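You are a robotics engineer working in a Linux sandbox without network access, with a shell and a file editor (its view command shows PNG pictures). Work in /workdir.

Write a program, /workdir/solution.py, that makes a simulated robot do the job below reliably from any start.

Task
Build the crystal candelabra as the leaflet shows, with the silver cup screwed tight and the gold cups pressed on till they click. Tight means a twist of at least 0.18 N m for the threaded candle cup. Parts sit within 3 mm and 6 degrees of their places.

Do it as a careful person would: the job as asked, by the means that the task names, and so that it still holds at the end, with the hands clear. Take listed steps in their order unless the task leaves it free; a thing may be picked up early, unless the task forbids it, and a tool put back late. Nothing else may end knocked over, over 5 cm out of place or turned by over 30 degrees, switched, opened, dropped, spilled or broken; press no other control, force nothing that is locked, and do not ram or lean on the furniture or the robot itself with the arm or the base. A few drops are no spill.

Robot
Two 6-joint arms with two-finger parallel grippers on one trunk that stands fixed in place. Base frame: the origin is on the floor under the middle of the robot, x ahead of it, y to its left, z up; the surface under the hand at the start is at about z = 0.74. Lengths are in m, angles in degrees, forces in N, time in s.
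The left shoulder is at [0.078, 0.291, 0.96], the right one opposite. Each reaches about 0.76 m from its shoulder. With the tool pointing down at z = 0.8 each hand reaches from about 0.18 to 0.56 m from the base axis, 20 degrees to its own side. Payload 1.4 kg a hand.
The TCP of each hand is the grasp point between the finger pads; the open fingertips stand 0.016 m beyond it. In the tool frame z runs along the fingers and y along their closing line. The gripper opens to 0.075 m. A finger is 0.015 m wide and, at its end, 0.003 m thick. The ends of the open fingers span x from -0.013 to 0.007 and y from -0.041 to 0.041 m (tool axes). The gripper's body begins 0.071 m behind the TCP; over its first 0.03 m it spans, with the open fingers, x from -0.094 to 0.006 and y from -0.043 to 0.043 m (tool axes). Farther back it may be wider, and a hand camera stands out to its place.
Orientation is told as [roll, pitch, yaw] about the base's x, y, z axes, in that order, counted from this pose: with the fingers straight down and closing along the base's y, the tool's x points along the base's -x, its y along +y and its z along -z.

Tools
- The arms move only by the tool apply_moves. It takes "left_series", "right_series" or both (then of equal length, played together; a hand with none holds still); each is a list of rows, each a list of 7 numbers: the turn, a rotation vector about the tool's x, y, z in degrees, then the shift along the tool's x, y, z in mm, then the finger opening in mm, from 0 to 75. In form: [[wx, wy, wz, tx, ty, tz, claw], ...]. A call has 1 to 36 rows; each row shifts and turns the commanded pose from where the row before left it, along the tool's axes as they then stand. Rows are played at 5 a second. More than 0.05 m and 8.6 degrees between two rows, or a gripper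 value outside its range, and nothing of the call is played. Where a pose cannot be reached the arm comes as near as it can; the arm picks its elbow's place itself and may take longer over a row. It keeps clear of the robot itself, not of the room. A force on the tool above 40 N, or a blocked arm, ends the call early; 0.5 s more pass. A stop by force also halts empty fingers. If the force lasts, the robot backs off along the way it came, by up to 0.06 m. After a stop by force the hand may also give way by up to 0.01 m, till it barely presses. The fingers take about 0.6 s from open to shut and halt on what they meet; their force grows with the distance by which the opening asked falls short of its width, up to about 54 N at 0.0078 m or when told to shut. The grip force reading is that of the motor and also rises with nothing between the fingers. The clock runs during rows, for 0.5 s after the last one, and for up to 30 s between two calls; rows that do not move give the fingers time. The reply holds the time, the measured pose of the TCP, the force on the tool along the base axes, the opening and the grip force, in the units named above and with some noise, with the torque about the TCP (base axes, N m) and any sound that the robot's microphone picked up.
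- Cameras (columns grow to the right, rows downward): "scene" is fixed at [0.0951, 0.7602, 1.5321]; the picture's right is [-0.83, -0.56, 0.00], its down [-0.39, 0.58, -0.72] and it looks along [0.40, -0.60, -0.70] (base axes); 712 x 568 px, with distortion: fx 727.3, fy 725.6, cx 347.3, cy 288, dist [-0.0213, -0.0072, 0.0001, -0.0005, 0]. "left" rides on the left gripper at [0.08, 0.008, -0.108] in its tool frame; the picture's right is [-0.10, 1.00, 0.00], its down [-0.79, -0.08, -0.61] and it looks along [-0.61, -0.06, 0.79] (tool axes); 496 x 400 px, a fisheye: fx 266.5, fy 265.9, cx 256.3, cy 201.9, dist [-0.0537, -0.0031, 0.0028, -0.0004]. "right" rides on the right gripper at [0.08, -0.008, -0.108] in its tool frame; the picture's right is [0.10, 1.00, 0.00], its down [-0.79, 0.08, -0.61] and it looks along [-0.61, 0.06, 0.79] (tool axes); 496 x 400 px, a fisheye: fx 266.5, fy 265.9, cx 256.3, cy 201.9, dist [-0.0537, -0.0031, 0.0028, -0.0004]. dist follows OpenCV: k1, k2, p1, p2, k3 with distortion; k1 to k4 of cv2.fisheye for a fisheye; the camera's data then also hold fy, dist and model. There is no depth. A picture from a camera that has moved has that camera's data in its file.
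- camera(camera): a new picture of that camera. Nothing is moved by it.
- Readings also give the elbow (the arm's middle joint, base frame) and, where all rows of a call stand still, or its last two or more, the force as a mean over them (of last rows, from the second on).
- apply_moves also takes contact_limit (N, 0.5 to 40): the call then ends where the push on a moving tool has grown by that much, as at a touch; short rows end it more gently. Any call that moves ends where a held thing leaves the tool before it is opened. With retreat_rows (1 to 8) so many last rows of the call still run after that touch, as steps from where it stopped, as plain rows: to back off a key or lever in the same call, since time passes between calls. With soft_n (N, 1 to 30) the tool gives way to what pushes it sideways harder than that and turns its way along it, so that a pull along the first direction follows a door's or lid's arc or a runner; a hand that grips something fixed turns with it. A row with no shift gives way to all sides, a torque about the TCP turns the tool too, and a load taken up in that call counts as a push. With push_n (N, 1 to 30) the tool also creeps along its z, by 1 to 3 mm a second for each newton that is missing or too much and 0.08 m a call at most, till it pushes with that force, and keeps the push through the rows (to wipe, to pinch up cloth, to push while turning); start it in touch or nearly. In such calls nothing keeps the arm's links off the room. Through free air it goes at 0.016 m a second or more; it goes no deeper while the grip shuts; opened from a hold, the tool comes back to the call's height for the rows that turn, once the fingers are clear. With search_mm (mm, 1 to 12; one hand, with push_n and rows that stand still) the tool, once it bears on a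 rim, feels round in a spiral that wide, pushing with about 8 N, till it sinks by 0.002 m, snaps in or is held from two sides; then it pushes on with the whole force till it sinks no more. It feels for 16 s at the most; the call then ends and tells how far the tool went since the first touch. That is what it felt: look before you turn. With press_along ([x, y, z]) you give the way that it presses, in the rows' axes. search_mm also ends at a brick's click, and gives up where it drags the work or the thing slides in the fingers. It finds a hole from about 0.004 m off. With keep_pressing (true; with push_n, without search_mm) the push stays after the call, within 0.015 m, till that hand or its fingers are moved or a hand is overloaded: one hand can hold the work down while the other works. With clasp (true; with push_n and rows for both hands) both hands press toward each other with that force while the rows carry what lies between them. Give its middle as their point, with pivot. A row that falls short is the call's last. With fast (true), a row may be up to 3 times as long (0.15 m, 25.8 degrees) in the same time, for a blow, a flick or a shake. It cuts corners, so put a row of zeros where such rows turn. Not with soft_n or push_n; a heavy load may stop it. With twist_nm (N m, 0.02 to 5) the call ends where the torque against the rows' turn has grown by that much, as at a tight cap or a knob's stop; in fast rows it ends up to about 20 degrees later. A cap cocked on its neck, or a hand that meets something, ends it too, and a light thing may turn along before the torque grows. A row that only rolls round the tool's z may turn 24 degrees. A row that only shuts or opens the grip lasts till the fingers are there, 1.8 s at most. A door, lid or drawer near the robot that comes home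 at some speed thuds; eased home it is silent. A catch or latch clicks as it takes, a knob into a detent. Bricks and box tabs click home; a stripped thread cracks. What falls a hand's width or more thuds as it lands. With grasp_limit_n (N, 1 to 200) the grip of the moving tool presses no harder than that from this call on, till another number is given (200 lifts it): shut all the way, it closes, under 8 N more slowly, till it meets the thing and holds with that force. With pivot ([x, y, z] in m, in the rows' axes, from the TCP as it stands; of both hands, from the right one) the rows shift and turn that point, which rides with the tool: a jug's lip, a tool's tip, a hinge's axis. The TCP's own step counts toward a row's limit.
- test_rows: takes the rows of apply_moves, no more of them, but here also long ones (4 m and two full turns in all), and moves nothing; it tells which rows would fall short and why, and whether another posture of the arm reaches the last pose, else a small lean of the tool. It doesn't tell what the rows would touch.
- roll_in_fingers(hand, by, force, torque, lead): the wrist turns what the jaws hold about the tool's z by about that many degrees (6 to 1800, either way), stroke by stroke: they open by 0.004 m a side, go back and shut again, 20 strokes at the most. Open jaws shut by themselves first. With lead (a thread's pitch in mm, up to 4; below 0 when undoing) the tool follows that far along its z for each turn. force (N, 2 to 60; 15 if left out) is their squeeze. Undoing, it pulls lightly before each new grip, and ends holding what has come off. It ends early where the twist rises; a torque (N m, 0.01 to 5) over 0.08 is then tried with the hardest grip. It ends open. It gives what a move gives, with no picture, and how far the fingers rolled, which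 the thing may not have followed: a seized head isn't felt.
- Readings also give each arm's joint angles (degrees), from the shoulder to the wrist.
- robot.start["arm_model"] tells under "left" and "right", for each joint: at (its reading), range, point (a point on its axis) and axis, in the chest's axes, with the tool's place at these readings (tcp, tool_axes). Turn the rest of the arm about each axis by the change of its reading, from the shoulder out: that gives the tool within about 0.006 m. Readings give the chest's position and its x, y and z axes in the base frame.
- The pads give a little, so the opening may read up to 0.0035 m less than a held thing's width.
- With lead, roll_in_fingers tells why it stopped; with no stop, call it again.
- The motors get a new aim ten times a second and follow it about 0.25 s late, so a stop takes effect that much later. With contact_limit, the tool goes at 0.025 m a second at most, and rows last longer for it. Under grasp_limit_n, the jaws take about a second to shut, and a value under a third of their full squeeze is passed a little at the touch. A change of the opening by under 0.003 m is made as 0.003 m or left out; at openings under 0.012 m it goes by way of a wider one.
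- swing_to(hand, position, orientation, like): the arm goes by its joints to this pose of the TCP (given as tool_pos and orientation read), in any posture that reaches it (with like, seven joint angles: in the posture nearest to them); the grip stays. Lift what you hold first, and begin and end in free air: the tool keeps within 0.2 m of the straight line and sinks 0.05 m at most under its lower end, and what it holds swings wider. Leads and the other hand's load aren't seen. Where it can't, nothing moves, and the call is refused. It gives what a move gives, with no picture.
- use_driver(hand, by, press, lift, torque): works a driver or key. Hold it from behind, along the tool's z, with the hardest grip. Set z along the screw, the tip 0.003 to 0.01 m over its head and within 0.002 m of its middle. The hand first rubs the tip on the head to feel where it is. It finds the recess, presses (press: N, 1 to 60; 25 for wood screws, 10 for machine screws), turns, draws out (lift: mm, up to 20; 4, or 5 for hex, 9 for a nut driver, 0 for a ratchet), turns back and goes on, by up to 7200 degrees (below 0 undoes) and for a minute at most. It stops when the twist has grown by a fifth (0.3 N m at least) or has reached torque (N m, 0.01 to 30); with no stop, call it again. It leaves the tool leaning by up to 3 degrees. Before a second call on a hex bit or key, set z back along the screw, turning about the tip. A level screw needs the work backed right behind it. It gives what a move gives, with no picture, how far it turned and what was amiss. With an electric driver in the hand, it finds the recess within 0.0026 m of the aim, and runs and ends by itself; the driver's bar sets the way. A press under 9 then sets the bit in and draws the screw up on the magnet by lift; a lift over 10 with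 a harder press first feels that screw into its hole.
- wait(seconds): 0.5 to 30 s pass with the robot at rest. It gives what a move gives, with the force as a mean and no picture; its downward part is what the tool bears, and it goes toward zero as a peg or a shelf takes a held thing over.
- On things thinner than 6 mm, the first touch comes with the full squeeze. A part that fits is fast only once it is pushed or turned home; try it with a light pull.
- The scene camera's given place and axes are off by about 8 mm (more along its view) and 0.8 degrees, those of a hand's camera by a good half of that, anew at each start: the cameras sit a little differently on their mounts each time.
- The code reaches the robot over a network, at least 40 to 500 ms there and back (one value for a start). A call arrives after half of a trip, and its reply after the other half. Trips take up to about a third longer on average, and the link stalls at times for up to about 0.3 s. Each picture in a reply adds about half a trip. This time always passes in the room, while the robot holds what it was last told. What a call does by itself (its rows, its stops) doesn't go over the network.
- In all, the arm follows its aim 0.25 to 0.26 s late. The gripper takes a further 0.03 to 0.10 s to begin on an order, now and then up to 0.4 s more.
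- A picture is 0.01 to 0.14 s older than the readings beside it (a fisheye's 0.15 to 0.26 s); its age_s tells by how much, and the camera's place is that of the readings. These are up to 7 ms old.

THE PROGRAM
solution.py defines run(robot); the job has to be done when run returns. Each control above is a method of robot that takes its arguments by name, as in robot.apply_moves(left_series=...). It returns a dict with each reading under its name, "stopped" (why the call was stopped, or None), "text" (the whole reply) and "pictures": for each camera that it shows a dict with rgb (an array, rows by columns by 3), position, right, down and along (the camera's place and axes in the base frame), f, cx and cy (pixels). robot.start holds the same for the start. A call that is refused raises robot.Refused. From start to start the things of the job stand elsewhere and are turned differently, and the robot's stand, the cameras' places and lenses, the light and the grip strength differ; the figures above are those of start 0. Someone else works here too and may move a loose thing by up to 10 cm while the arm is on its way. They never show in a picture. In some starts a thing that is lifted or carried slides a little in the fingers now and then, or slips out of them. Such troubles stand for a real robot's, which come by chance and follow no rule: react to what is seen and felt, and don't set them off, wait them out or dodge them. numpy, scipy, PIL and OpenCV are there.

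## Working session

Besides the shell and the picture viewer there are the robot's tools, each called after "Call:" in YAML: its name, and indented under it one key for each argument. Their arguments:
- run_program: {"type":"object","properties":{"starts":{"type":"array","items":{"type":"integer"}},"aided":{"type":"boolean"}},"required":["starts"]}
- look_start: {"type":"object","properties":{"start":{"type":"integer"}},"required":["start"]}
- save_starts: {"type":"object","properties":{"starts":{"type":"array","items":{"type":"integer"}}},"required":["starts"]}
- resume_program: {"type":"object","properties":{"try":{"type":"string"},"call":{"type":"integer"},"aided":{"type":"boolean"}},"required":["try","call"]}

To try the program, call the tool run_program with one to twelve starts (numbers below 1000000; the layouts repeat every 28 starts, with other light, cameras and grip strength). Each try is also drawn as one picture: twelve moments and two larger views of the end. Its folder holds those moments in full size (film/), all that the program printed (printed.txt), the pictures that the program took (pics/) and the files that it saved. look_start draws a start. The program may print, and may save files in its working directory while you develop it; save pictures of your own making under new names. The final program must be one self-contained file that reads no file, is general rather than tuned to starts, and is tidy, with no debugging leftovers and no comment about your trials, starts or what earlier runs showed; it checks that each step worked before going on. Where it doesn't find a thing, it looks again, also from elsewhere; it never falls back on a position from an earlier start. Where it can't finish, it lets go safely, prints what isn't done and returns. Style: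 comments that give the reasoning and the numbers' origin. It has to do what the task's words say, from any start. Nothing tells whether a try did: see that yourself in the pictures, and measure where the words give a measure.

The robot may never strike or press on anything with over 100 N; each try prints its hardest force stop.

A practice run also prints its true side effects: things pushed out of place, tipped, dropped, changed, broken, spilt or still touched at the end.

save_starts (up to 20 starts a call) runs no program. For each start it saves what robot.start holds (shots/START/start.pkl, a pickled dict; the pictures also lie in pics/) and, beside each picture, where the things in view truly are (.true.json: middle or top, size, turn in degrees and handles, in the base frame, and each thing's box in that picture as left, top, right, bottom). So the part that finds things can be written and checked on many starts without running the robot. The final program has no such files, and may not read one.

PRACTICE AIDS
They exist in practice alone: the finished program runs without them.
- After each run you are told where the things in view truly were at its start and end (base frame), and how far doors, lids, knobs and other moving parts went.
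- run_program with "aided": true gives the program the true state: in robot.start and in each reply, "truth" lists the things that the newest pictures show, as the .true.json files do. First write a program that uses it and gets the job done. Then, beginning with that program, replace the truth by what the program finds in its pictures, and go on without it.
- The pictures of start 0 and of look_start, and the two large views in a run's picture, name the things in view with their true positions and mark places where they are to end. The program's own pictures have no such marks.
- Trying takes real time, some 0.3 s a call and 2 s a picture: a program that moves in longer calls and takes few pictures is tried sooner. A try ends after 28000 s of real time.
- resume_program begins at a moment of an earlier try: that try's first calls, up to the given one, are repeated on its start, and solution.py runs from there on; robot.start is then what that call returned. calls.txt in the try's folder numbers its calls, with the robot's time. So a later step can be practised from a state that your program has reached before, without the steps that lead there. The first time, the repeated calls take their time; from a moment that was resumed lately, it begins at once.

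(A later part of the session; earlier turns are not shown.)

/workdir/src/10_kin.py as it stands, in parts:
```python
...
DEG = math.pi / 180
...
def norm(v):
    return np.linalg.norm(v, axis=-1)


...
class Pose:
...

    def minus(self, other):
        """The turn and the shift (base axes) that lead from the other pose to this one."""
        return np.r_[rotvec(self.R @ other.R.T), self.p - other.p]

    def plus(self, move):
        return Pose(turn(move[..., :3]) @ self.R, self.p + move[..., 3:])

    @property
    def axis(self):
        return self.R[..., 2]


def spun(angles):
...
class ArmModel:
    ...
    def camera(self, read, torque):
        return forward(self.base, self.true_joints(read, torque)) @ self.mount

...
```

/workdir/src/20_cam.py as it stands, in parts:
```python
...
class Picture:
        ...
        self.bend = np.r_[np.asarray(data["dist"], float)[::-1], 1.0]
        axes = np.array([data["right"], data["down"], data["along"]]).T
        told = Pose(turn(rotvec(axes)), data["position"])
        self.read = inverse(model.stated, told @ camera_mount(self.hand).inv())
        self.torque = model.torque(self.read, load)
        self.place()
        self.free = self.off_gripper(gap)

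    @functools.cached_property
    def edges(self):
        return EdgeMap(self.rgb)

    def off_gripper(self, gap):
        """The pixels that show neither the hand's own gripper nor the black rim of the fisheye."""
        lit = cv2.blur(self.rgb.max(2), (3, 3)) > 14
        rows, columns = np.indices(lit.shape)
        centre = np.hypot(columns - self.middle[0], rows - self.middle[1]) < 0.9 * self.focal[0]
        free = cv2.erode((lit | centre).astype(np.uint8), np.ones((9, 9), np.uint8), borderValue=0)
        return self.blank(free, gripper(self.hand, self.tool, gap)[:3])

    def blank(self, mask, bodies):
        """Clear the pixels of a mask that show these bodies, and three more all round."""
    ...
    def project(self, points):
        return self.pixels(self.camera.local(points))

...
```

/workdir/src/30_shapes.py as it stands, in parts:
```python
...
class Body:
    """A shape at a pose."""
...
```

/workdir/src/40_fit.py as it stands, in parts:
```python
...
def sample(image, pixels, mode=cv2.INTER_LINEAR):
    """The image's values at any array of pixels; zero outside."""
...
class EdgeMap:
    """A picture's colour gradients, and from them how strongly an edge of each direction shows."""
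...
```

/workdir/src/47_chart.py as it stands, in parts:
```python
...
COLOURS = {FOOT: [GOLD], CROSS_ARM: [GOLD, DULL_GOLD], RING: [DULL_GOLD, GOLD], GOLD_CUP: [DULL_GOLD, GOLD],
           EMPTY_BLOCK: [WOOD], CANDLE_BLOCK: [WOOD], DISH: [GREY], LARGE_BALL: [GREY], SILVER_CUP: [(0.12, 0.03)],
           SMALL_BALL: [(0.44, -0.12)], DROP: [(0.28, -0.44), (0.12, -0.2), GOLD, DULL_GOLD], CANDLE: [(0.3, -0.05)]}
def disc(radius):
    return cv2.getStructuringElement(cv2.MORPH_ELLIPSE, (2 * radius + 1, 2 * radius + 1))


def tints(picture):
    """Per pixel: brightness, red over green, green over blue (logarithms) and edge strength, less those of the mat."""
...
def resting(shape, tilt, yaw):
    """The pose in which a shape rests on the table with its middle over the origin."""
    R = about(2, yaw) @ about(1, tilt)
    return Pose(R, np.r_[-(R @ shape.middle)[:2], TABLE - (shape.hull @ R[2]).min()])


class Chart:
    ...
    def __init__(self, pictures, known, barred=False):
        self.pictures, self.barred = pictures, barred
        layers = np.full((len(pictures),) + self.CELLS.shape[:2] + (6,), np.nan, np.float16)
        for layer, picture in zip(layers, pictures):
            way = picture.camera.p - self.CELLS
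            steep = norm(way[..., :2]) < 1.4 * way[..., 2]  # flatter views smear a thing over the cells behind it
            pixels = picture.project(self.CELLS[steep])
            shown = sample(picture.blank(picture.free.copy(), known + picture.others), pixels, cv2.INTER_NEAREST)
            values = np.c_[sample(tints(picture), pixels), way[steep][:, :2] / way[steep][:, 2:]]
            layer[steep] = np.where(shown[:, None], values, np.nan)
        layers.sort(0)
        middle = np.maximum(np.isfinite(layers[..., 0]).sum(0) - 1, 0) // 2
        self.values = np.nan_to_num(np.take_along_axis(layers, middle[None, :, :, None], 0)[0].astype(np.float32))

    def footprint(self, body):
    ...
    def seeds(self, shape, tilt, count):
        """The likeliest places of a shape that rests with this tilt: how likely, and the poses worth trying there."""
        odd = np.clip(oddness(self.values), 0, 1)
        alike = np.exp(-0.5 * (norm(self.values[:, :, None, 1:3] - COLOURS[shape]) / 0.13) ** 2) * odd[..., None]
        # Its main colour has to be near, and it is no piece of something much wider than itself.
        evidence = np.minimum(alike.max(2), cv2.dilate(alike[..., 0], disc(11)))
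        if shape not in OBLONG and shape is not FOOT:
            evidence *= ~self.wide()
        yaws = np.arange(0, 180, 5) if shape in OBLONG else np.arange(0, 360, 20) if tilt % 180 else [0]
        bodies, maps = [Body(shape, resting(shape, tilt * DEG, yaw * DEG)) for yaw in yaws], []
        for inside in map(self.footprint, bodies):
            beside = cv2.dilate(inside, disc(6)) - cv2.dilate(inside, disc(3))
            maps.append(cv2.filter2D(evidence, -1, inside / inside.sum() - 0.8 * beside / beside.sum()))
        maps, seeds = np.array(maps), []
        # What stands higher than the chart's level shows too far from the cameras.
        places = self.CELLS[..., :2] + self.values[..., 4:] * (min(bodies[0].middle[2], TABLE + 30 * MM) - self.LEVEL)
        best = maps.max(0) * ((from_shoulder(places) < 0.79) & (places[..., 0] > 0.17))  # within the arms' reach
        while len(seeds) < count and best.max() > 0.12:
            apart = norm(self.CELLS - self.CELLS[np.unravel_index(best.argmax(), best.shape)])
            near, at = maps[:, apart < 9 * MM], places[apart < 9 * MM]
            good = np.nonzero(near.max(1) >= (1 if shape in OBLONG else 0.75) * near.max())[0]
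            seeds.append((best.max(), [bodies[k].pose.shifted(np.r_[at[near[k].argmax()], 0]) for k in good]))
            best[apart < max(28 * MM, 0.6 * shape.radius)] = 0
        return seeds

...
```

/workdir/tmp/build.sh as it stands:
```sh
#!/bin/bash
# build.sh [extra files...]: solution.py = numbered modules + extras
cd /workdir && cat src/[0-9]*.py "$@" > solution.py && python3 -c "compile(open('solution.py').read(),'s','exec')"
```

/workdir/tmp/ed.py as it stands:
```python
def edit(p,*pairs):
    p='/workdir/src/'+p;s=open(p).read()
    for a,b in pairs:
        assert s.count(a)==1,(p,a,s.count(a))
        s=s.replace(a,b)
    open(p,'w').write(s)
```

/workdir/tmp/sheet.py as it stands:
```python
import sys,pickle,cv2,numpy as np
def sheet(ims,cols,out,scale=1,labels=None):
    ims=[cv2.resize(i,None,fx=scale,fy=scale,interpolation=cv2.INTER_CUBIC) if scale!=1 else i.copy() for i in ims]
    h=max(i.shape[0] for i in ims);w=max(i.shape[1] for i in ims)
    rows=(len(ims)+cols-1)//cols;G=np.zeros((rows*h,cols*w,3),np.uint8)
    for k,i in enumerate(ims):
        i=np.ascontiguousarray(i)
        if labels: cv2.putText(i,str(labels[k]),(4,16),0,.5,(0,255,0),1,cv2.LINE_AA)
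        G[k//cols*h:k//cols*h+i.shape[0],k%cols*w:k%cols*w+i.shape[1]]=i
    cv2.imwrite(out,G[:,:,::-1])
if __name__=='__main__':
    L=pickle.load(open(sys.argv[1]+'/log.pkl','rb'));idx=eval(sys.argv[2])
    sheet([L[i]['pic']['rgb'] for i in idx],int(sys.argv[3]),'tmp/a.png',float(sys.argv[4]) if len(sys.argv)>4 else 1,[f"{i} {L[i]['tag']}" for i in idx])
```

```bash
cd /workdir; cat tmp/lg.sh; tmp/lg.sh 048_start29 760 850 f | cut -c1-220 | head -120
```

```text
#!/bin/bash
# lg.sh RUN from to [f]: log lines between two call numbers (f: with the fits)
python3 - "$@" <<'P'
import sys,re,glob
run,a,b=sys.argv[1],int(sys.argv[2]),int(sys.argv[3]);n=0
for l in open(glob.glob(f'/workdir/runs/{run}/printed.txt')[0]):
    m=re.match(r'\s*(?:fit@)?\[(\d+)',l)
    if m: n=int(m[1])
    if a<=n<=b and not re.search(r'(apply_moves|wait): stops so far: \d+, the hardest at \d+ N$',l.strip()) and l.strip() and (len(sys.argv)>4 or 'fit@' not in l) and 'checkpoint' not in l: print(l.rstrip()[:230])
P
[762] lined [0.32 0.18 5.56] tilt 0.6
[763] lower 8.6 short 1.5 lag [-0.38 -1.68 -3.45] z 148.5
[764] lower 6.0 short 3.4 lag [-0.5  -2.49 -6.94] z 146.0
[765] lower 3.4 short 2.5 lag [-0.96 -3.93 -9.5 ] z 145.0
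[767] line_up right [-1.13 -2.23 -0.  ]
   fit@[769, 770] foot s=0.39 n=1352 d=[-0.45 -0.73 -0.25] r=[0. 0. 0.]; cross arm s=0.40 n=2867 d=[-0.21  0.06 -0.42] r=[ 0.14 -0.12 -0.14]
   fit@[769, 770, 770] gold cup s=0.48 n=685 d=[ 0.14 -0.23 -0.08] r=[-0.34  0.44 -0.01]
   fit@[769, 770, 770] gold cup s=0.48 n=698 d=[ 0.18 -0.7  -0.24] r=[-0.24  1.21 -0.07]
   fit@[769, 770, 770] gold cup s=0.49 n=675 d=[0.   0.02 0.04] r=[-0.15 -0.8   0.07]
   fit@[769, 770, 770] gold cup s=0.36 n=710 d=[-1.13 -2.45 -0.12] r=[-1.26  0.74 -0.  ]
   fit@[769, 770] gold cup s=0.50 n=459 d=[ 0.13 -0.27 -0.05] r=[ 0.09  0.27 -0.02]; cross arm s=0.42 n=258 d=[-0.1   0.23  0.1 ] r=[0. 0. 0.]
   fit@[773, 774] gold cup s=0.48 n=460 d=[-0.5   0.11 -0.06] r=[ 0.02  0.47 -0.02]; cross arm s=0.41 n=240 d=[ 0.61 -0.25  0.01] r=[0. 0. 0.]
[775] lined [-1.57 -2.57  6.13] tilt 0.3
[776] lower 9.1 short 6.7 lag [-0.79 -1.07 -8.83] z 153.8
[778] line_up right [1.13 2.23 0.  ]
   fit@[780, 781] foot s=0.34 n=1324 d=[-0.26 -0.14 -0.16] r=[0. 0. 0.]; cross arm s=0.40 n=2747 d=[ 0.1   0.29 -0.51] r=[ 0.11 -0.36 -0.12]
   fit@[780, 781, 781] gold cup s=0.48 n=671 d=[ 0.01 -0.21 -0.1 ] r=[ 0.28 -0.61  0.  ]
   fit@[780, 781, 781] gold cup s=0.46 n=692 d=[ 0.2  -0.57 -0.13] r=[1.43 0.09 0.02]
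   fit@[780, 781, 781] gold cup s=0.47 n=677 d=[ 0.11 -0.36 -0.08] r=[-0.05 -0.45  0.01]
   fit@[780, 781, 781] gold cup s=0.47 n=675 d=[-0.11 -1.22 -0.16] r=[-1.62  0.17 -0.  ]
   fit@[780, 781] gold cup s=0.51 n=453 d=[ 0.1  -0.28 -0.02] r=[ 0.04 -0.08  0.01]; cross arm s=0.42 n=247 d=[-0.19  0.42  0.11] r=[0. 0. 0.]
   fit@[784, 785] gold cup s=0.48 n=450 d=[0.41 0.05 0.59] r=[ 0.36 -0.09  0.01]; cross arm s=0.40 n=253 d=[-0.72  0.4  -0.26] r=[0. 0. 0.]
[786] lined [1.65 2.1  5.23] tilt 0.2
[787] lower 8.2 short 5.8 lag [-0.84 -0.33 -9.68] z 152.4
[789] line_up right [-1.07  0.54  0.  ]
   fit@[791, 792] foot s=0.33 n=1279 d=[-0.23  0.09 -0.13] r=[0. 0. 0.]; cross arm s=0.40 n=2773 d=[ 0.48 -0.17 -0.62] r=[ 0.31 -0.39  0.15]
   fit@[791, 792, 792] gold cup s=0.47 n=692 d=[-0.03 -0.58 -0.17] r=[ 0.66 -0.78  0.  ]
   fit@[791, 792, 792] gold cup s=0.47 n=692 d=[-0.06 -0.39 -0.13] r=[-0.7  0.6 -0. ]
   fit@[791, 792, 792] gold cup s=0.47 n=673 d=[-0.3  -0.05  0.05] r=[ 0.14  0.2  -0.01]
   fit@[791, 792, 792] gold cup s=0.47 n=673 d=[-0.1   0.13 -0.3 ] r=[-0.47 -0.93 -0.02]
   fit@[791, 792] gold cup s=0.52 n=455 d=[ 0.06 -0.43 -0.09] r=[-0.04  0.1   0.  ]; cross arm s=0.40 n=247 d=[-0.23  0.49  0.02] r=[0. 0. 0.]
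   fit@[795, 796] gold cup s=0.49 n=457 d=[ 0.01 -0.17  0.43] r=[ 0.15  0.32 -0.  ]; cross arm s=0.39 n=246 d=[-0.18  0.18 -0.12] r=[0. 0. 0.]
[797] lined [-1.45  0.82  5.81] tilt 0.5
[798] lower 8.8 short 6.7 lag [-0.79 -1.16 -9.29] z 153.4
[800] line_up right [ 1.07 -0.54 -0.  ]
   fit@[802, 803] foot s=0.35 n=1271 d=[-0.01 -0.27 -0.2 ] r=[0. 0. 0.]; cross arm s=0.42 n=2774 d=[ 0.22  0.16 -0.51] r=[ 0.17 -0.47 -0.33]
   fit@[802, 803, 803] gold cup s=0.48 n=696 d=[-0.04 -0.14  0.03] r=[ 0.79 -0.16  0.  ]
   fit@[802, 803, 803] gold cup s=0.48 n=695 d=[-0.07 -0.09 -0.19] r=[0.5  0.27 0.  ]
   fit@[802, 803, 803] gold cup s=0.49 n=679 d=[-0.32  0.2   0.05] r=[ 1.72 -1.14 -0.01]
   fit@[802, 803, 803] gold cup s=0.47 n=692 d=[-0.46 -0.69 -0.34] r=[ 0.12 -0.26  0.  ]
   fit@[802, 803] gold cup s=0.51 n=460 d=[ 0.05 -0.33  0.05] r=[0.1  0.17 0.01]; cross arm s=0.41 n=246 d=[-0.1   0.39 -0.06] r=[0. 0. 0.]
   fit@[806, 807] gold cup s=0.50 n=458 d=[-0.26  0.04  0.65] r=[ 0.25 -0.01 -0.01]; cross arm s=0.37 n=244 d=[ 0.5  -0.32 -0.58] r=[0. 0. 0.]
[810] lined [ 0.69 -0.46  3.91] tilt 0.6
[811] lower 6.9 short 6.1 lag [  0.72  -1.55 -12.68] z 152.6
Trouble: the gold cup does not go onto its place.
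[813] RECOVER 1
   fit@[817] gold cup s=0.60 n=234 d=[ 0.07 -0.37 -0.07] r=[0.09 0.3  0.01]
[819] line_up right [-0. -0. -0.]
   fit@[821, 822] foot s=0.37 n=981 d=[-1.11  0.03 -0.17] r=[0. 0. 0.]; cross arm s=0.45 n=2695 d=[-0.17  0.2  -0.23] r=[ 0.17 -0.04  0.18]
   fit@[821, 822, 822] gold cup s=0.49 n=782 d=[-0.19 -0.18 -0.05] r=[ 0.26 -0.62 -0.  ]
   fit@[821, 822, 822] gold cup s=0.49 n=776 d=[-0.03 -0.24 -0.15] r=[ 0.96 -1.89 -0.  ]
   fit@[821, 822, 822] gold cup s=0.49 n=787 d=[-0.11 -0.09 -0.12] r=[ 0.66 -0.78 -0.  ]
   fit@[821, 822, 822] gold cup s=0.49 n=777 d=[-0.12 -0.47 -0.44] r=[ 1.39 -1.52 -0.  ]
   fit@[821, 822] gold cup s=0.52 n=506 d=[-0.29 -0.2   0.12] r=[-0.03 -0.02 -0.  ]; cross arm s=0.42 n=244 d=[ 0.2   0.18 -0.03] r=[0. 0. 0.]
   fit@[825, 826] gold cup s=0.52 n=496 d=[-0.14  0.13  0.49] r=[ 0.03  0.09 -0.  ]; cross arm s=0.44 n=226 d=[ 0.32  0.1  -0.38] r=[0. 0. 0.]
[827] lined [-0.16 -0.51  2.62] tilt 0.1
[828] lower 5.6 short 1.3 lag [ 0.03 -0.48 -1.92] z 147.9
[829] lower 5.8 short 0.3 lag [-0.6  -1.   -2.25] z 142.4
   [835] apply_moves: heard: snap
   fit@[840, 841] foot s=0.33 n=1025 d=[-0.3  -0.28 -0.39] r=[0. 0. 0.]; cross arm s=0.42 n=2550 d=[-0.52 -0.18 -0.29] r=[ 0.05 -0.38 -0.29]
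   fit@[840, 841] gold cup s=0.51 n=553 d=[ 0.14  0.06 -0.05] r=[0.22 0.41 0.  ]; cross arm s=0.50 n=349 d=[ 0.04 -0.28 -0.15] r=[0. 0. 0.]
[841] locate gold cup 0.51 [-0.03  0.41  0.1 ] 0.3
##### 15 gold cup
[841] TAKE gold cup at [ 0.32 -0.11] left cost 0.8 pitch -108 z25 spot [0. 6.] lean 18 lift 0.0
   fit@[845] candle block s=0.00 n=0 d=[0. 0. 0.] r=[0. 0. 0.]
   fit@[845] gold cup s=0.42 n=247 d=[-0.51 -1.89  0.  ] r=[ 0.    0.   -0.31]
   fit@[848] candle block s=0.00 n=0 d=[0. 0. 0.] r=[0. 0. 0.]
   fit@[848] gold cup s=0.54 n=340 d=[-0.3  -0.57  0.  ] r=[0.   0.   0.25]
```

```bash
cd /workdir; tmp/lg.sh 048_start29 715 768 | cut -c1-220 | head -60
```

```text
[729] locate silver cup 0.44 [ 0.19 -0.32  0.67] 0.4
##### 14 gold cup
[729] TAKE gold cup at [ 0.4  -0.16] right cost 2.0 pitch 60 z25 spot [0. 6.] lean 30 lift 0.0
[735] closed True 27.3 lag [ 0.33 -2.49 -2.28]
[741] line_up right [-0. -0. -0.]
[748] lined [-0.05 -0.12  7.77] tilt 0.5
[749] lower 10.8 short 2.1 lag [-0.41 -0.4  -3.21] z 148.8
[750] lower 6.6 short 2.9 lag [-1.03 -1.6  -6.2 ] z 145.1
[751] lower 2.9 short 2.2 lag [-1.79 -3.06 -8.46] z 144.4
[753] line_up right [-0. -0. -0.]
[762] lined [0.32 0.18 5.56] tilt 0.6
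[763] lower 8.6 short 1.5 lag [-0.38 -1.68 -3.45] z 148.5
[764] lower 6.0 short 3.4 lag [-0.5  -2.49 -6.94] z 146.0
[765] lower 3.4 short 2.5 lag [-0.96 -3.93 -9.5 ] z 145.0
[767] line_up right [-1.13 -2.23 -0.  ]
```

Call:
run_program:
  starts: [30,31,32,33,34,35,36,37]

```text
start 30: the simulator could not run this start; take another

start 31: the simulator could not run this start; take another

start 32: the simulator could not run this start; take another

start 33: the simulator could not run this start; take another

start 34: the simulator could not run this start; take another

start 35: the simulator could not run this start; take another

start 36: the simulator could not run this start; take another

start 37: the simulator could not run this start; take another
```

```bash
cd /workdir; ls -la runs | tail -12; ls runs/049* 2>/dev/null | head -30; free -m; df -h /workdir /tmp; uptime; ps aux --sort=-%mem | head -8 | cut -c1-200
```

```text
drwxr-xr-x   6 agent agent 4096 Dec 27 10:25 047_start26
drwxr-xr-x   6 agent agent 4096 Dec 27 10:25 047_start27
drwxr-xr-x   6 agent agent 4096 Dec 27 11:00 048_start28
drwxr-xr-x   6 agent agent 4096 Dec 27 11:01 048_start29
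drwxr-xr-x   5 agent agent 4096 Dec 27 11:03 049_start30
drwxr-xr-x   5 agent agent 4096 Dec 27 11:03 049_start31
drwxr-xr-x   5 agent agent 4096 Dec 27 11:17 049_start32
drwxr-xr-x   5 agent agent 4096 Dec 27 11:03 049_start33
drwxr-xr-x   5 agent agent 4096 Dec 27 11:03 049_start34
drwxr-xr-x   5 agent agent 4096 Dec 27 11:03 049_start35
drwxr-xr-x   5 agent agent 4096 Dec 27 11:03 049_start36
drwxr-xr-x   5 agent agent 4096 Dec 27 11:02 049_start37
runs/049_start30:
pics
printed.txt
raw
solution.py

runs/049_start31:
pics
printed.txt
raw
solution.py

runs/049_start32:
ck_00.pkl
pics
printed.txt
raw
solution.py

runs/049_start33:
pics
printed.txt
raw
solution.py

runs/049_start34:
pics
printed.txt
raw
solution.py
               total        used        free      shared  buff/cache   available
Mem:            3984         319        3720          13         138        3665
Swap:              0           0           0
Filesystem      Size  Used Avail Use% Mounted on
/dev/vda        252G   12G   70G  15% /
/dev/vda        252G   12G   70G  15% /
 11:17:39 up 10:17,  0 users,  load average: 9.33, 17.53, 11.45
USER       PID %CPU %MEM    VSZ   RSS TTY      STAT START   TIME COMMAND
root         1  0.4  0.3  70552 16016 ?        S<Ll 01:00   2:36 /process_api --firecracker-init --addr 0.0.0.0:2024 --max-ws-buffer-size 32768 --block-local-connections --log-vsock-port 5002 --contro
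agent    22758  0.0  0.1   7112  4224 ?        R    11:17   0:00 ps aux --sort=-%mem
agent      444  0.0  0.0   6164  3684 ?        Ss   01:00   0:00 bash /dev/fd/3
agent    22748  0.0  0.0   6164  3424 ?        S    11:17   0:00 bash /dev/fd/3
agent    22760  0.0  0.0   7696  3348 ?        S    11:17   0:00 cut -c1-200
agent    22759  0.0  0.0   7696  3188 ?        S    11:17   0:00 head -8
```

```bash
cd /workdir; for s in 30 31 32 33 34 35 36 37; do echo "== $s $(ls runs/049_start$s/raw | wc -l) raws, last $(ls -lt --time-style=full-iso runs/049_start$s/raw | sed -n 2p | awk '{print $7,$9}')"; tail -n 3 runs/049_start$s/printed.txt | cut -c1-200; done; dmesg 2>/dev/null | tail -5
```

```text
== 30 38 raws, last 11:04:31.902010562 0116.pkl
[117] regain empty block [0.6  0.32 0.77] [0. 0. 1.] 0.61
[117] regain foot [0.51 0.03 0.83] [0. 0. 1.] 0.57
[117] regain cross arm [0.32 0.3  0.76] [0. 0. 1.] 0.53
== 31 38 raws, last 11:04:14.434734104 0116.pkl
[117] regain candle block [ 0.51 -0.2   0.75] [0. 0. 1.] 0.65
[117] regain foot [0.54 0.13 0.82] [0. 0. 1.] 0.53
[117] regain cross arm [0.32 0.3  0.76] [0. 0. 1.] 0.57
== 32 38 raws, last 11:04:08.085494023 0116.pkl
##### 0 foot
== checkpoint 00 at call 117 t=158.4
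found empt0.65 foot0.57 cand0.72 cand0.53 cand0.55 cand0.57 cros0.53 smal0.55 spac0.52 drip0.53 drip0.48 drip0.44 larg0.43 larg0.40 drop0.39 drop0.37 drop0.31 drop0.32 gold0.34 silv0.26 gold0.32 lost 
== 33 38 raws, last 11:04:26.474091831 0116.pkl
[117] regain foot [ 0.53 -0.05  0.82] [0. 0. 1.] 0.58
[117] regain empty block [0.54 0.32 0.77] [0. 0. 1.] 0.62
[117] regain cross arm [0.3  0.15 0.76] [0. 0. 1.] 0.48
== 34 38 raws, last 11:04:23.406945773 0116.pkl
[117] regain empty block [0.49 0.37 0.77] [0. 0. 1.] 0.72
[117] regain foot [0.41 0.09 0.82] [0. 0. 1.] 0.59
[117] regain cross arm [0.24 0.37 0.76] [0. 0. 1.] 0.5
== 35 38 raws, last 11:04:11.773641308 0116.pkl
[117] regain foot [0.46 0.09 0.82] [0. 0. 1.] 0.69
[117] regain candle block [ 0.59 -0.2   0.75] [0. 0. 1.] 0.61
[117] regain cross arm [0.3  0.36 0.76] [0. 0. 1.] 0.58
== 36 38 raws, last 11:04:07.355713245 0116.pkl
[117] regain foot [0.46 0.   0.82] [0. 0. 1.] 0.69
[117] regain candle block [ 0.51 -0.29  0.75] [0. 0. 1.] 0.67
[117] regain cross arm [0.37 0.33 0.76] [0. 0. 1.] 0.55
== 37 38 raws, last 11:04:02.722090696 0116.pkl
[117] regain candle block [ 0.58 -0.35  0.75] [0. 0. 1.] 0.74
[117] regain foot [ 0.4  -0.11  0.82] [0. 0. 1.] 0.62
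[117] regain cross arm [0.35 0.16 0.76] [0. 0. 1.] 0.62
```

```bash
cd /workdir; cat tmp/lib.py; cat tmp/fake.py; cat tmp/t13.py; cat tmp/t12.py
```

```text
import glob,pickle,sys,time
sys.path.insert(0,'/workdir/tmp')
from sheet import sheet
for _f in sorted(glob.glob('/workdir/src/[0-9]*.py')): exec(compile(open(_f).read(),_f,'exec'))
np.set_printoptions(precision=2,suppress=True,linewidth=170)
def overlay(p,bodies,others=(),size=400,zoom=None,centre=None,gain=1.3,draw=True):
    """crop round the bodies with their model edges"""
    c=p.project(bodies[0].middle if centre is None else centre)
    r=zoom or max(14,1.25*bodies[0].shape.radius*p.focal[0]/norm(bodies[0].middle-p.camera.p))
    k=size/(2*r);M=np.array([[-k,0,size/2+k*c[0]],[0,-k,size/2+k*c[1]]])
    im=cv2.warpAffine(np.clip(p.rgb*gain,0,255).astype('u1'),M,(size,size),flags=cv2.INTER_CUBIC)
    if draw:
        pts,t,w=visible_edges(bodies,p,list(others))
        for x in p.project(pts)@M[:,:2].T+M[:,2]: cv2.circle(im,(int(x[0]*8),int(x[1]*8)),8,(0,255,0),-1,cv2.LINE_AA,3)
    return im
exec(open('/workdir/src/x_dev.py').read().split("DEV={")[0].split("def overlay")[0])
class _R:
    def __init__(s,reading): s.start=reading;s.n=0
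def raw(run,n,cls=None):
    """rig and picture as they were at that picture of a dev run"""
    d=pickle.load(open(glob.glob(f'/workdir/runs/{run}/raw/{n:04d}.pkl')[0],'rb'))
    if d['clutter'] is None: d['clutter']=np.zeros((0,3))
    rig=(cls or Fitter)(_R(d['reading']));restore(rig,d);a=rig.arms[d['hand']]
    p=Picture(d['data'],a.model,a.gap,a.other.bodies(),a.load);p.n=n
    return rig,p
def raws(run): return sorted(int(f[-8:-4]) for f in glob.glob(f'/workdir/runs/{run}*/raw/*.pkl'))
from lib import *
import lib
class Fake:
    """tracks perfectly; no pictures"""
    class Refused(Exception): pass
    def __init__(s,reading): s.start=dict(reading);s.n=0;s.rig=None;s.rows=0
    def apply_moves(s,**kw):
        r=dict(s.rig.reading);s.n+=1
        for h in HANDS:
            if rows:=kw.get(h+'_series'):
                a=s.rig.arms[h];P=a.aim;s.rows+=len(rows)
                for row in rows: P=P@Pose(turn(np.array(row[:3])*DEG),np.array(row[3:6])*MM)
                q=inverse(a.model.stated,P)
                if np.isnan(q).any(): print('NAN command');continue
                P=forward(a.model.stated,q+load_torque(a.model.base,q,a.load)/STIFFNESS)
                r[h+'_tool_pos']=P.p;r[h+'_orientation']=Rotation.from_matrix(P.R@np.diag([-1.,1,-1])).as_euler('xyz',degrees=True)
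                r[h+'_finger_gap']=rows[-1][6]*MM if rows[-1][6] else (a.width if a.held else getattr(s,'next_gap',0))
        r.update(stopped=None,text='');return r
    def wait(s,**kw): return s.rig.reading
def fake(run,n=None,ck=None):
    f=glob.glob(f'/workdir/runs/{run}/raw/{n:04d}.pkl' if n else f'/workdir/runs/{run}/ck_{ck:02d}.pkl')[0];d=pickle.load(open(f,'rb'))
    d0=pickle.load(open(glob.glob(f'/workdir/runs/{run}/ck_*.pkl')[0],'rb'))
    if d['clutter'] is None: d['clutter']=d0['clutter'];d['barred']=d0.get('barred')
    R=Fake(d['reading']);rig=Builder(R);R.rig=rig;restore(rig,d);return rig
NAMES_=['finger','finger','palm','camera','upper','fore','wrist','cargo']
def why(arm,q,obs=None):
    rig=arm.rig;bodies=arm.bodies(q)+([Body(arm.held.shape,forward(arm.model.base,q)@arm.in_hand)] if arm.held else [])
    out=[]
    things=[(str(p),p.dots()) for p in rig.parts if p is not arm.held]+[('o.'+n,b.dots()) for n,b in zip(NAMES_,arm.other.bodies())]+[('clutter',rig.clutter)]
    for n,b in zip(NAMES_,bodies):
        out+=[(round(float(b.distance(d).min())/MM,1),n,t) for t,d in things]+[(round(float(height(b))/MM,1),n,'table')]
        if n not in('upper','fore'): out.append((round(float(off_trunk(b))/MM,1),n,'trunk'))
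    return sorted(out)[:3],'slack',round(float(arm.model.slack(q))/DEG,1)
from fake import *
from t12 import show
for run,ck in [('046_start18',8),('046_start18',13),('047_start23',14),('047_start23',15),('046_start17',14),('046_start20',5),('046_start20',6),('046_start21',16)]:
    rig=fake(run,ck=ck);seat=rig.seat(ck);t=time.time()
    plan=rig.plan(rig.loose(seat.shape),seat.entered())
    if not plan: print(run,ck,None);continue
    r=plan[1];print(run,ck,seat.shape.name,'total %.1f'%plan[0],r.arm.hand,r.grip.pitch,r.grip.place[2],r.grip.spot,'handover',plan[2] and len(plan[2]),round(time.time()-t,1))
    if plan[2]:
        for least in (2.2,3.8,4.5):
            t=time.time();m=meetings(r.arm,r.grip.tool,r.grip.width,plan[2],least*MM);print('    ',least,len(m),m and (round(m[0][0],1),m[0][1].pitch,m[0][1].place[2]),round(time.time()-t,1))
from fake import *
def show(r,part):
    if not r: return None
    R=r.tool.R
    return f"cost {r.cost:.1f} own {r.grip.cost:.1f} z{r.grip.place[2]/MM:.0f} spot {r.grip.spot[::2]/MM} lean {np.arccos(-R[2,2])/DEG:.0f} slope {np.arcsin(abs(R[2,1]))/DEG:.0f} skew {np.arcsin(abs(R[:,1]@part.pose.axis))/DEG:.0f} open {r.opening/MM:.0f} lift {r.lift/MM:.1f}"
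if __name__=='__main__':
  for run in ['046_start19','046_start22','047_start26','045_start12']:
    rig=fake(run,ck=8);d,=[p for p in rig.parts if p.shape is DROP and not p.built];b,=[p for p in rig.parts if p.shape is EMPTY_BLOCK]
    print(run,'drop',d.middle,d.pose.axis,'block',b.pose.p,b.pose.R[:,0],'gap',b.distance(d.dots()).min()/MM,'local',b.pose.local(d.middle)/MM)
    arm=rig.arms['left'];P=b.pose
    for sh in (0,20,40):
        n=P.R[:,1]*np.sign(P.R[0,1]);b.pose=P.shifted(-n*sh*MM);obs=rig.obstacles()
        t=time.time()
        for k in range(2): print('  ',sh,show(pinch(arm,d,obs,rig.random),d),round(time.time()-t,1))
        e=rig.easiest(d,obs);print('   square',show(e,d))
```

```bash
cd /workdir
cat tmp/ed.py; cd tmp; python3 - <<'E'
from ed import edit
edit('20_cam.py',
('''    @functools.cached_property
    def edges(self):
        return EdgeMap(self.rgb)
''','''    @property
    @functools.lru_cache(10)  # an edge map takes 10 MB, and a fit uses eight pictures at most
    def edges(self):
        return EdgeMap(self.rgb)
'''))
edit('47_chart.py',
('''        layers = np.full((len(pictures),) + self.CELLS.shape[:2] + (6,), np.nan, np.float16)
        for layer, picture in zip(layers, pictures):
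            way = picture.camera.p - self.CELLS
            steep = norm(way[..., :2]) < 1.4 * way[..., 2]  # flatter views smear a thing over the cells behind it
            pixels = picture.project(self.CELLS[steep])
            shown = sample(picture.blank(picture.free.copy(), known + picture.others), pixels, cv2.INTER_NEAREST)
            values = np.c_[sample(tints(picture), pixels), way[steep][:, :2] / way[steep][:, 2:]]
            layer[steep] = np.where(shown[:, None], values, np.nan)
        layers.sort(0)
        middle = np.maximum(np.isfinite(layers[..., 0]).sum(0) - 1, 0) // 2
        self.values = np.nan_to_num(np.take_along_axis(layers, middle[None, :, :, None], 0)[0].astype(np.float32))
''','''        views = [self.view(picture, known) for picture in pictures]
        middle = np.maximum(sum(shown for shown, _ in views) - 1, 0) // 2
        self.values = np.zeros(middle.shape + (6,), np.float32)
        layers = np.empty((len(views),) + middle.shape, np.float16)
        for channel in range(6):  # one at a time, to spare memory
            layers.fill(np.nan)
            for layer, (shown, values) in zip(layers, views):
                layer[shown] = values[:, channel]
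            layers.sort(0)
            self.values[..., channel] = np.nan_to_num(np.take_along_axis(layers, middle[None], 0)[0])

    def view(self, picture, known):
        """The cells that a picture shows, and its values for them."""
        way = picture.camera.p - self.CELLS
        shown = norm(way[..., :2]) < 1.4 * way[..., 2]  # flatter views smear a thing over the cells behind it
        pixels = picture.project(self.CELLS[shown])
        free = sample(picture.blank(picture.free.copy(), known + picture.others), pixels, cv2.INTER_NEAREST) > 0
        shown[shown] = free
        values = np.c_[sample(tints(picture), pixels[free]), way[shown][:, :2] / way[shown][:, 2:]]
        return shown, values.astype(np.float16)
'''),
('''        alike = np.exp(-0.5 * (norm(self.values[:, :, None, 1:3] - COLOURS[shape]) / 0.13) ** 2) * odd[..., None]
        # Its main colour has to be near, and it is no piece of something much wider than itself.
        evidence = np.minimum(alike.max(2), cv2.dilate(alike[..., 0], disc(11)))
''','''        alike = [np.exp(-0.5 * (norm(self.values[..., 1:3] - colour) / 0.13) ** 2) * odd
                 for colour in np.float32(COLOURS[shape])]
        # Its main colour has to be near, and it is no piece of something much wider than itself.
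        evidence = np.minimum(np.max(alike, 0), cv2.dilate(alike[0], disc(11)))
'''),
('''        bodies, maps = [Body(shape, resting(shape, tilt * DEG, yaw * DEG)) for yaw in yaws], []
        for inside in map(self.footprint, bodies):
            beside = cv2.dilate(inside, disc(6)) - cv2.dilate(inside, disc(3))
            maps.append(cv2.filter2D(evidence, -1, inside / inside.sum() - 0.8 * beside / beside.sum()))
        maps, seeds = np.array(maps), []
''','''        bodies = [Body(shape, resting(shape, tilt * DEG, yaw * DEG)) for yaw in yaws]
        maps, seeds = np.empty((len(yaws),) + odd.shape, np.float32), []
        for k, inside in enumerate(map(self.footprint, bodies)):
            beside = cv2.dilate(inside, disc(6)) - cv2.dilate(inside, disc(3))
            maps[k] = cv2.filter2D(evidence, -1, inside / inside.sum() - 0.8 * beside / beside.sum())
'''))
E
export OMP_NUM_THREADS=1 OPENBLAS_NUM_THREADS=1; python3 m1.py 049_start30 new
```

```text
def edit(p,*pairs):
    p='/workdir/src/'+p;s=open(p).read()
    for a,b in pairs:
        assert s.count(a)==1,(p,a,s.count(a))
        s=s.replace(a,b)
    open(p,'w').write(s)
import                       rss 97 peak 101 cpu 1
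pictures                     rss 137 peak 137 cpu 1
features                     rss 156 peak 189 cpu 28
solve                        rss 158 peak 213 cpu 28
chart __init__               rss 211 peak 231 cpu 30
chart seeds                  rss 275 peak 312 cpu 31
chart __init__               rss 320 peak 336 cpu 38
chart seeds                  rss 325 peak 325 cpu 43
chart __init__               rss 329 peak 329 cpu 95
chart clutter                rss 329 peak 329 cpu 96
stock                        rss 329 peak 329 cpu 96
cand0.75 cand0.51 cand0.54 cand0.59 empt0.61 foot0.57 cros0.53 spac0.56 drip0.49 smal0.43 drip0.45 drip0.46 larg0.36 larg0.35 drop0.33 drop0.29 drop0.27 drop0.25 gold0.30 lost ['gold cup', 'silver cup']
freed                        rss 329 peak 329 cpu 96
pinch                        rss 292 peak 333 cpu 97
plan                         rss 292 peak 292 cpu 100
```

```bash
cd /workdir; tmp/build.sh src/x_dev.py; rm -rf runs/0[0-3]*/raw runs/0[0-3]*/pics; (while true; do free -m | awk '/Mem/{print strftime("%T"), $3, $7}'; sleep 20; done > /tmp/mem.log 2>&1 &) 
```

```text
(no output)
```

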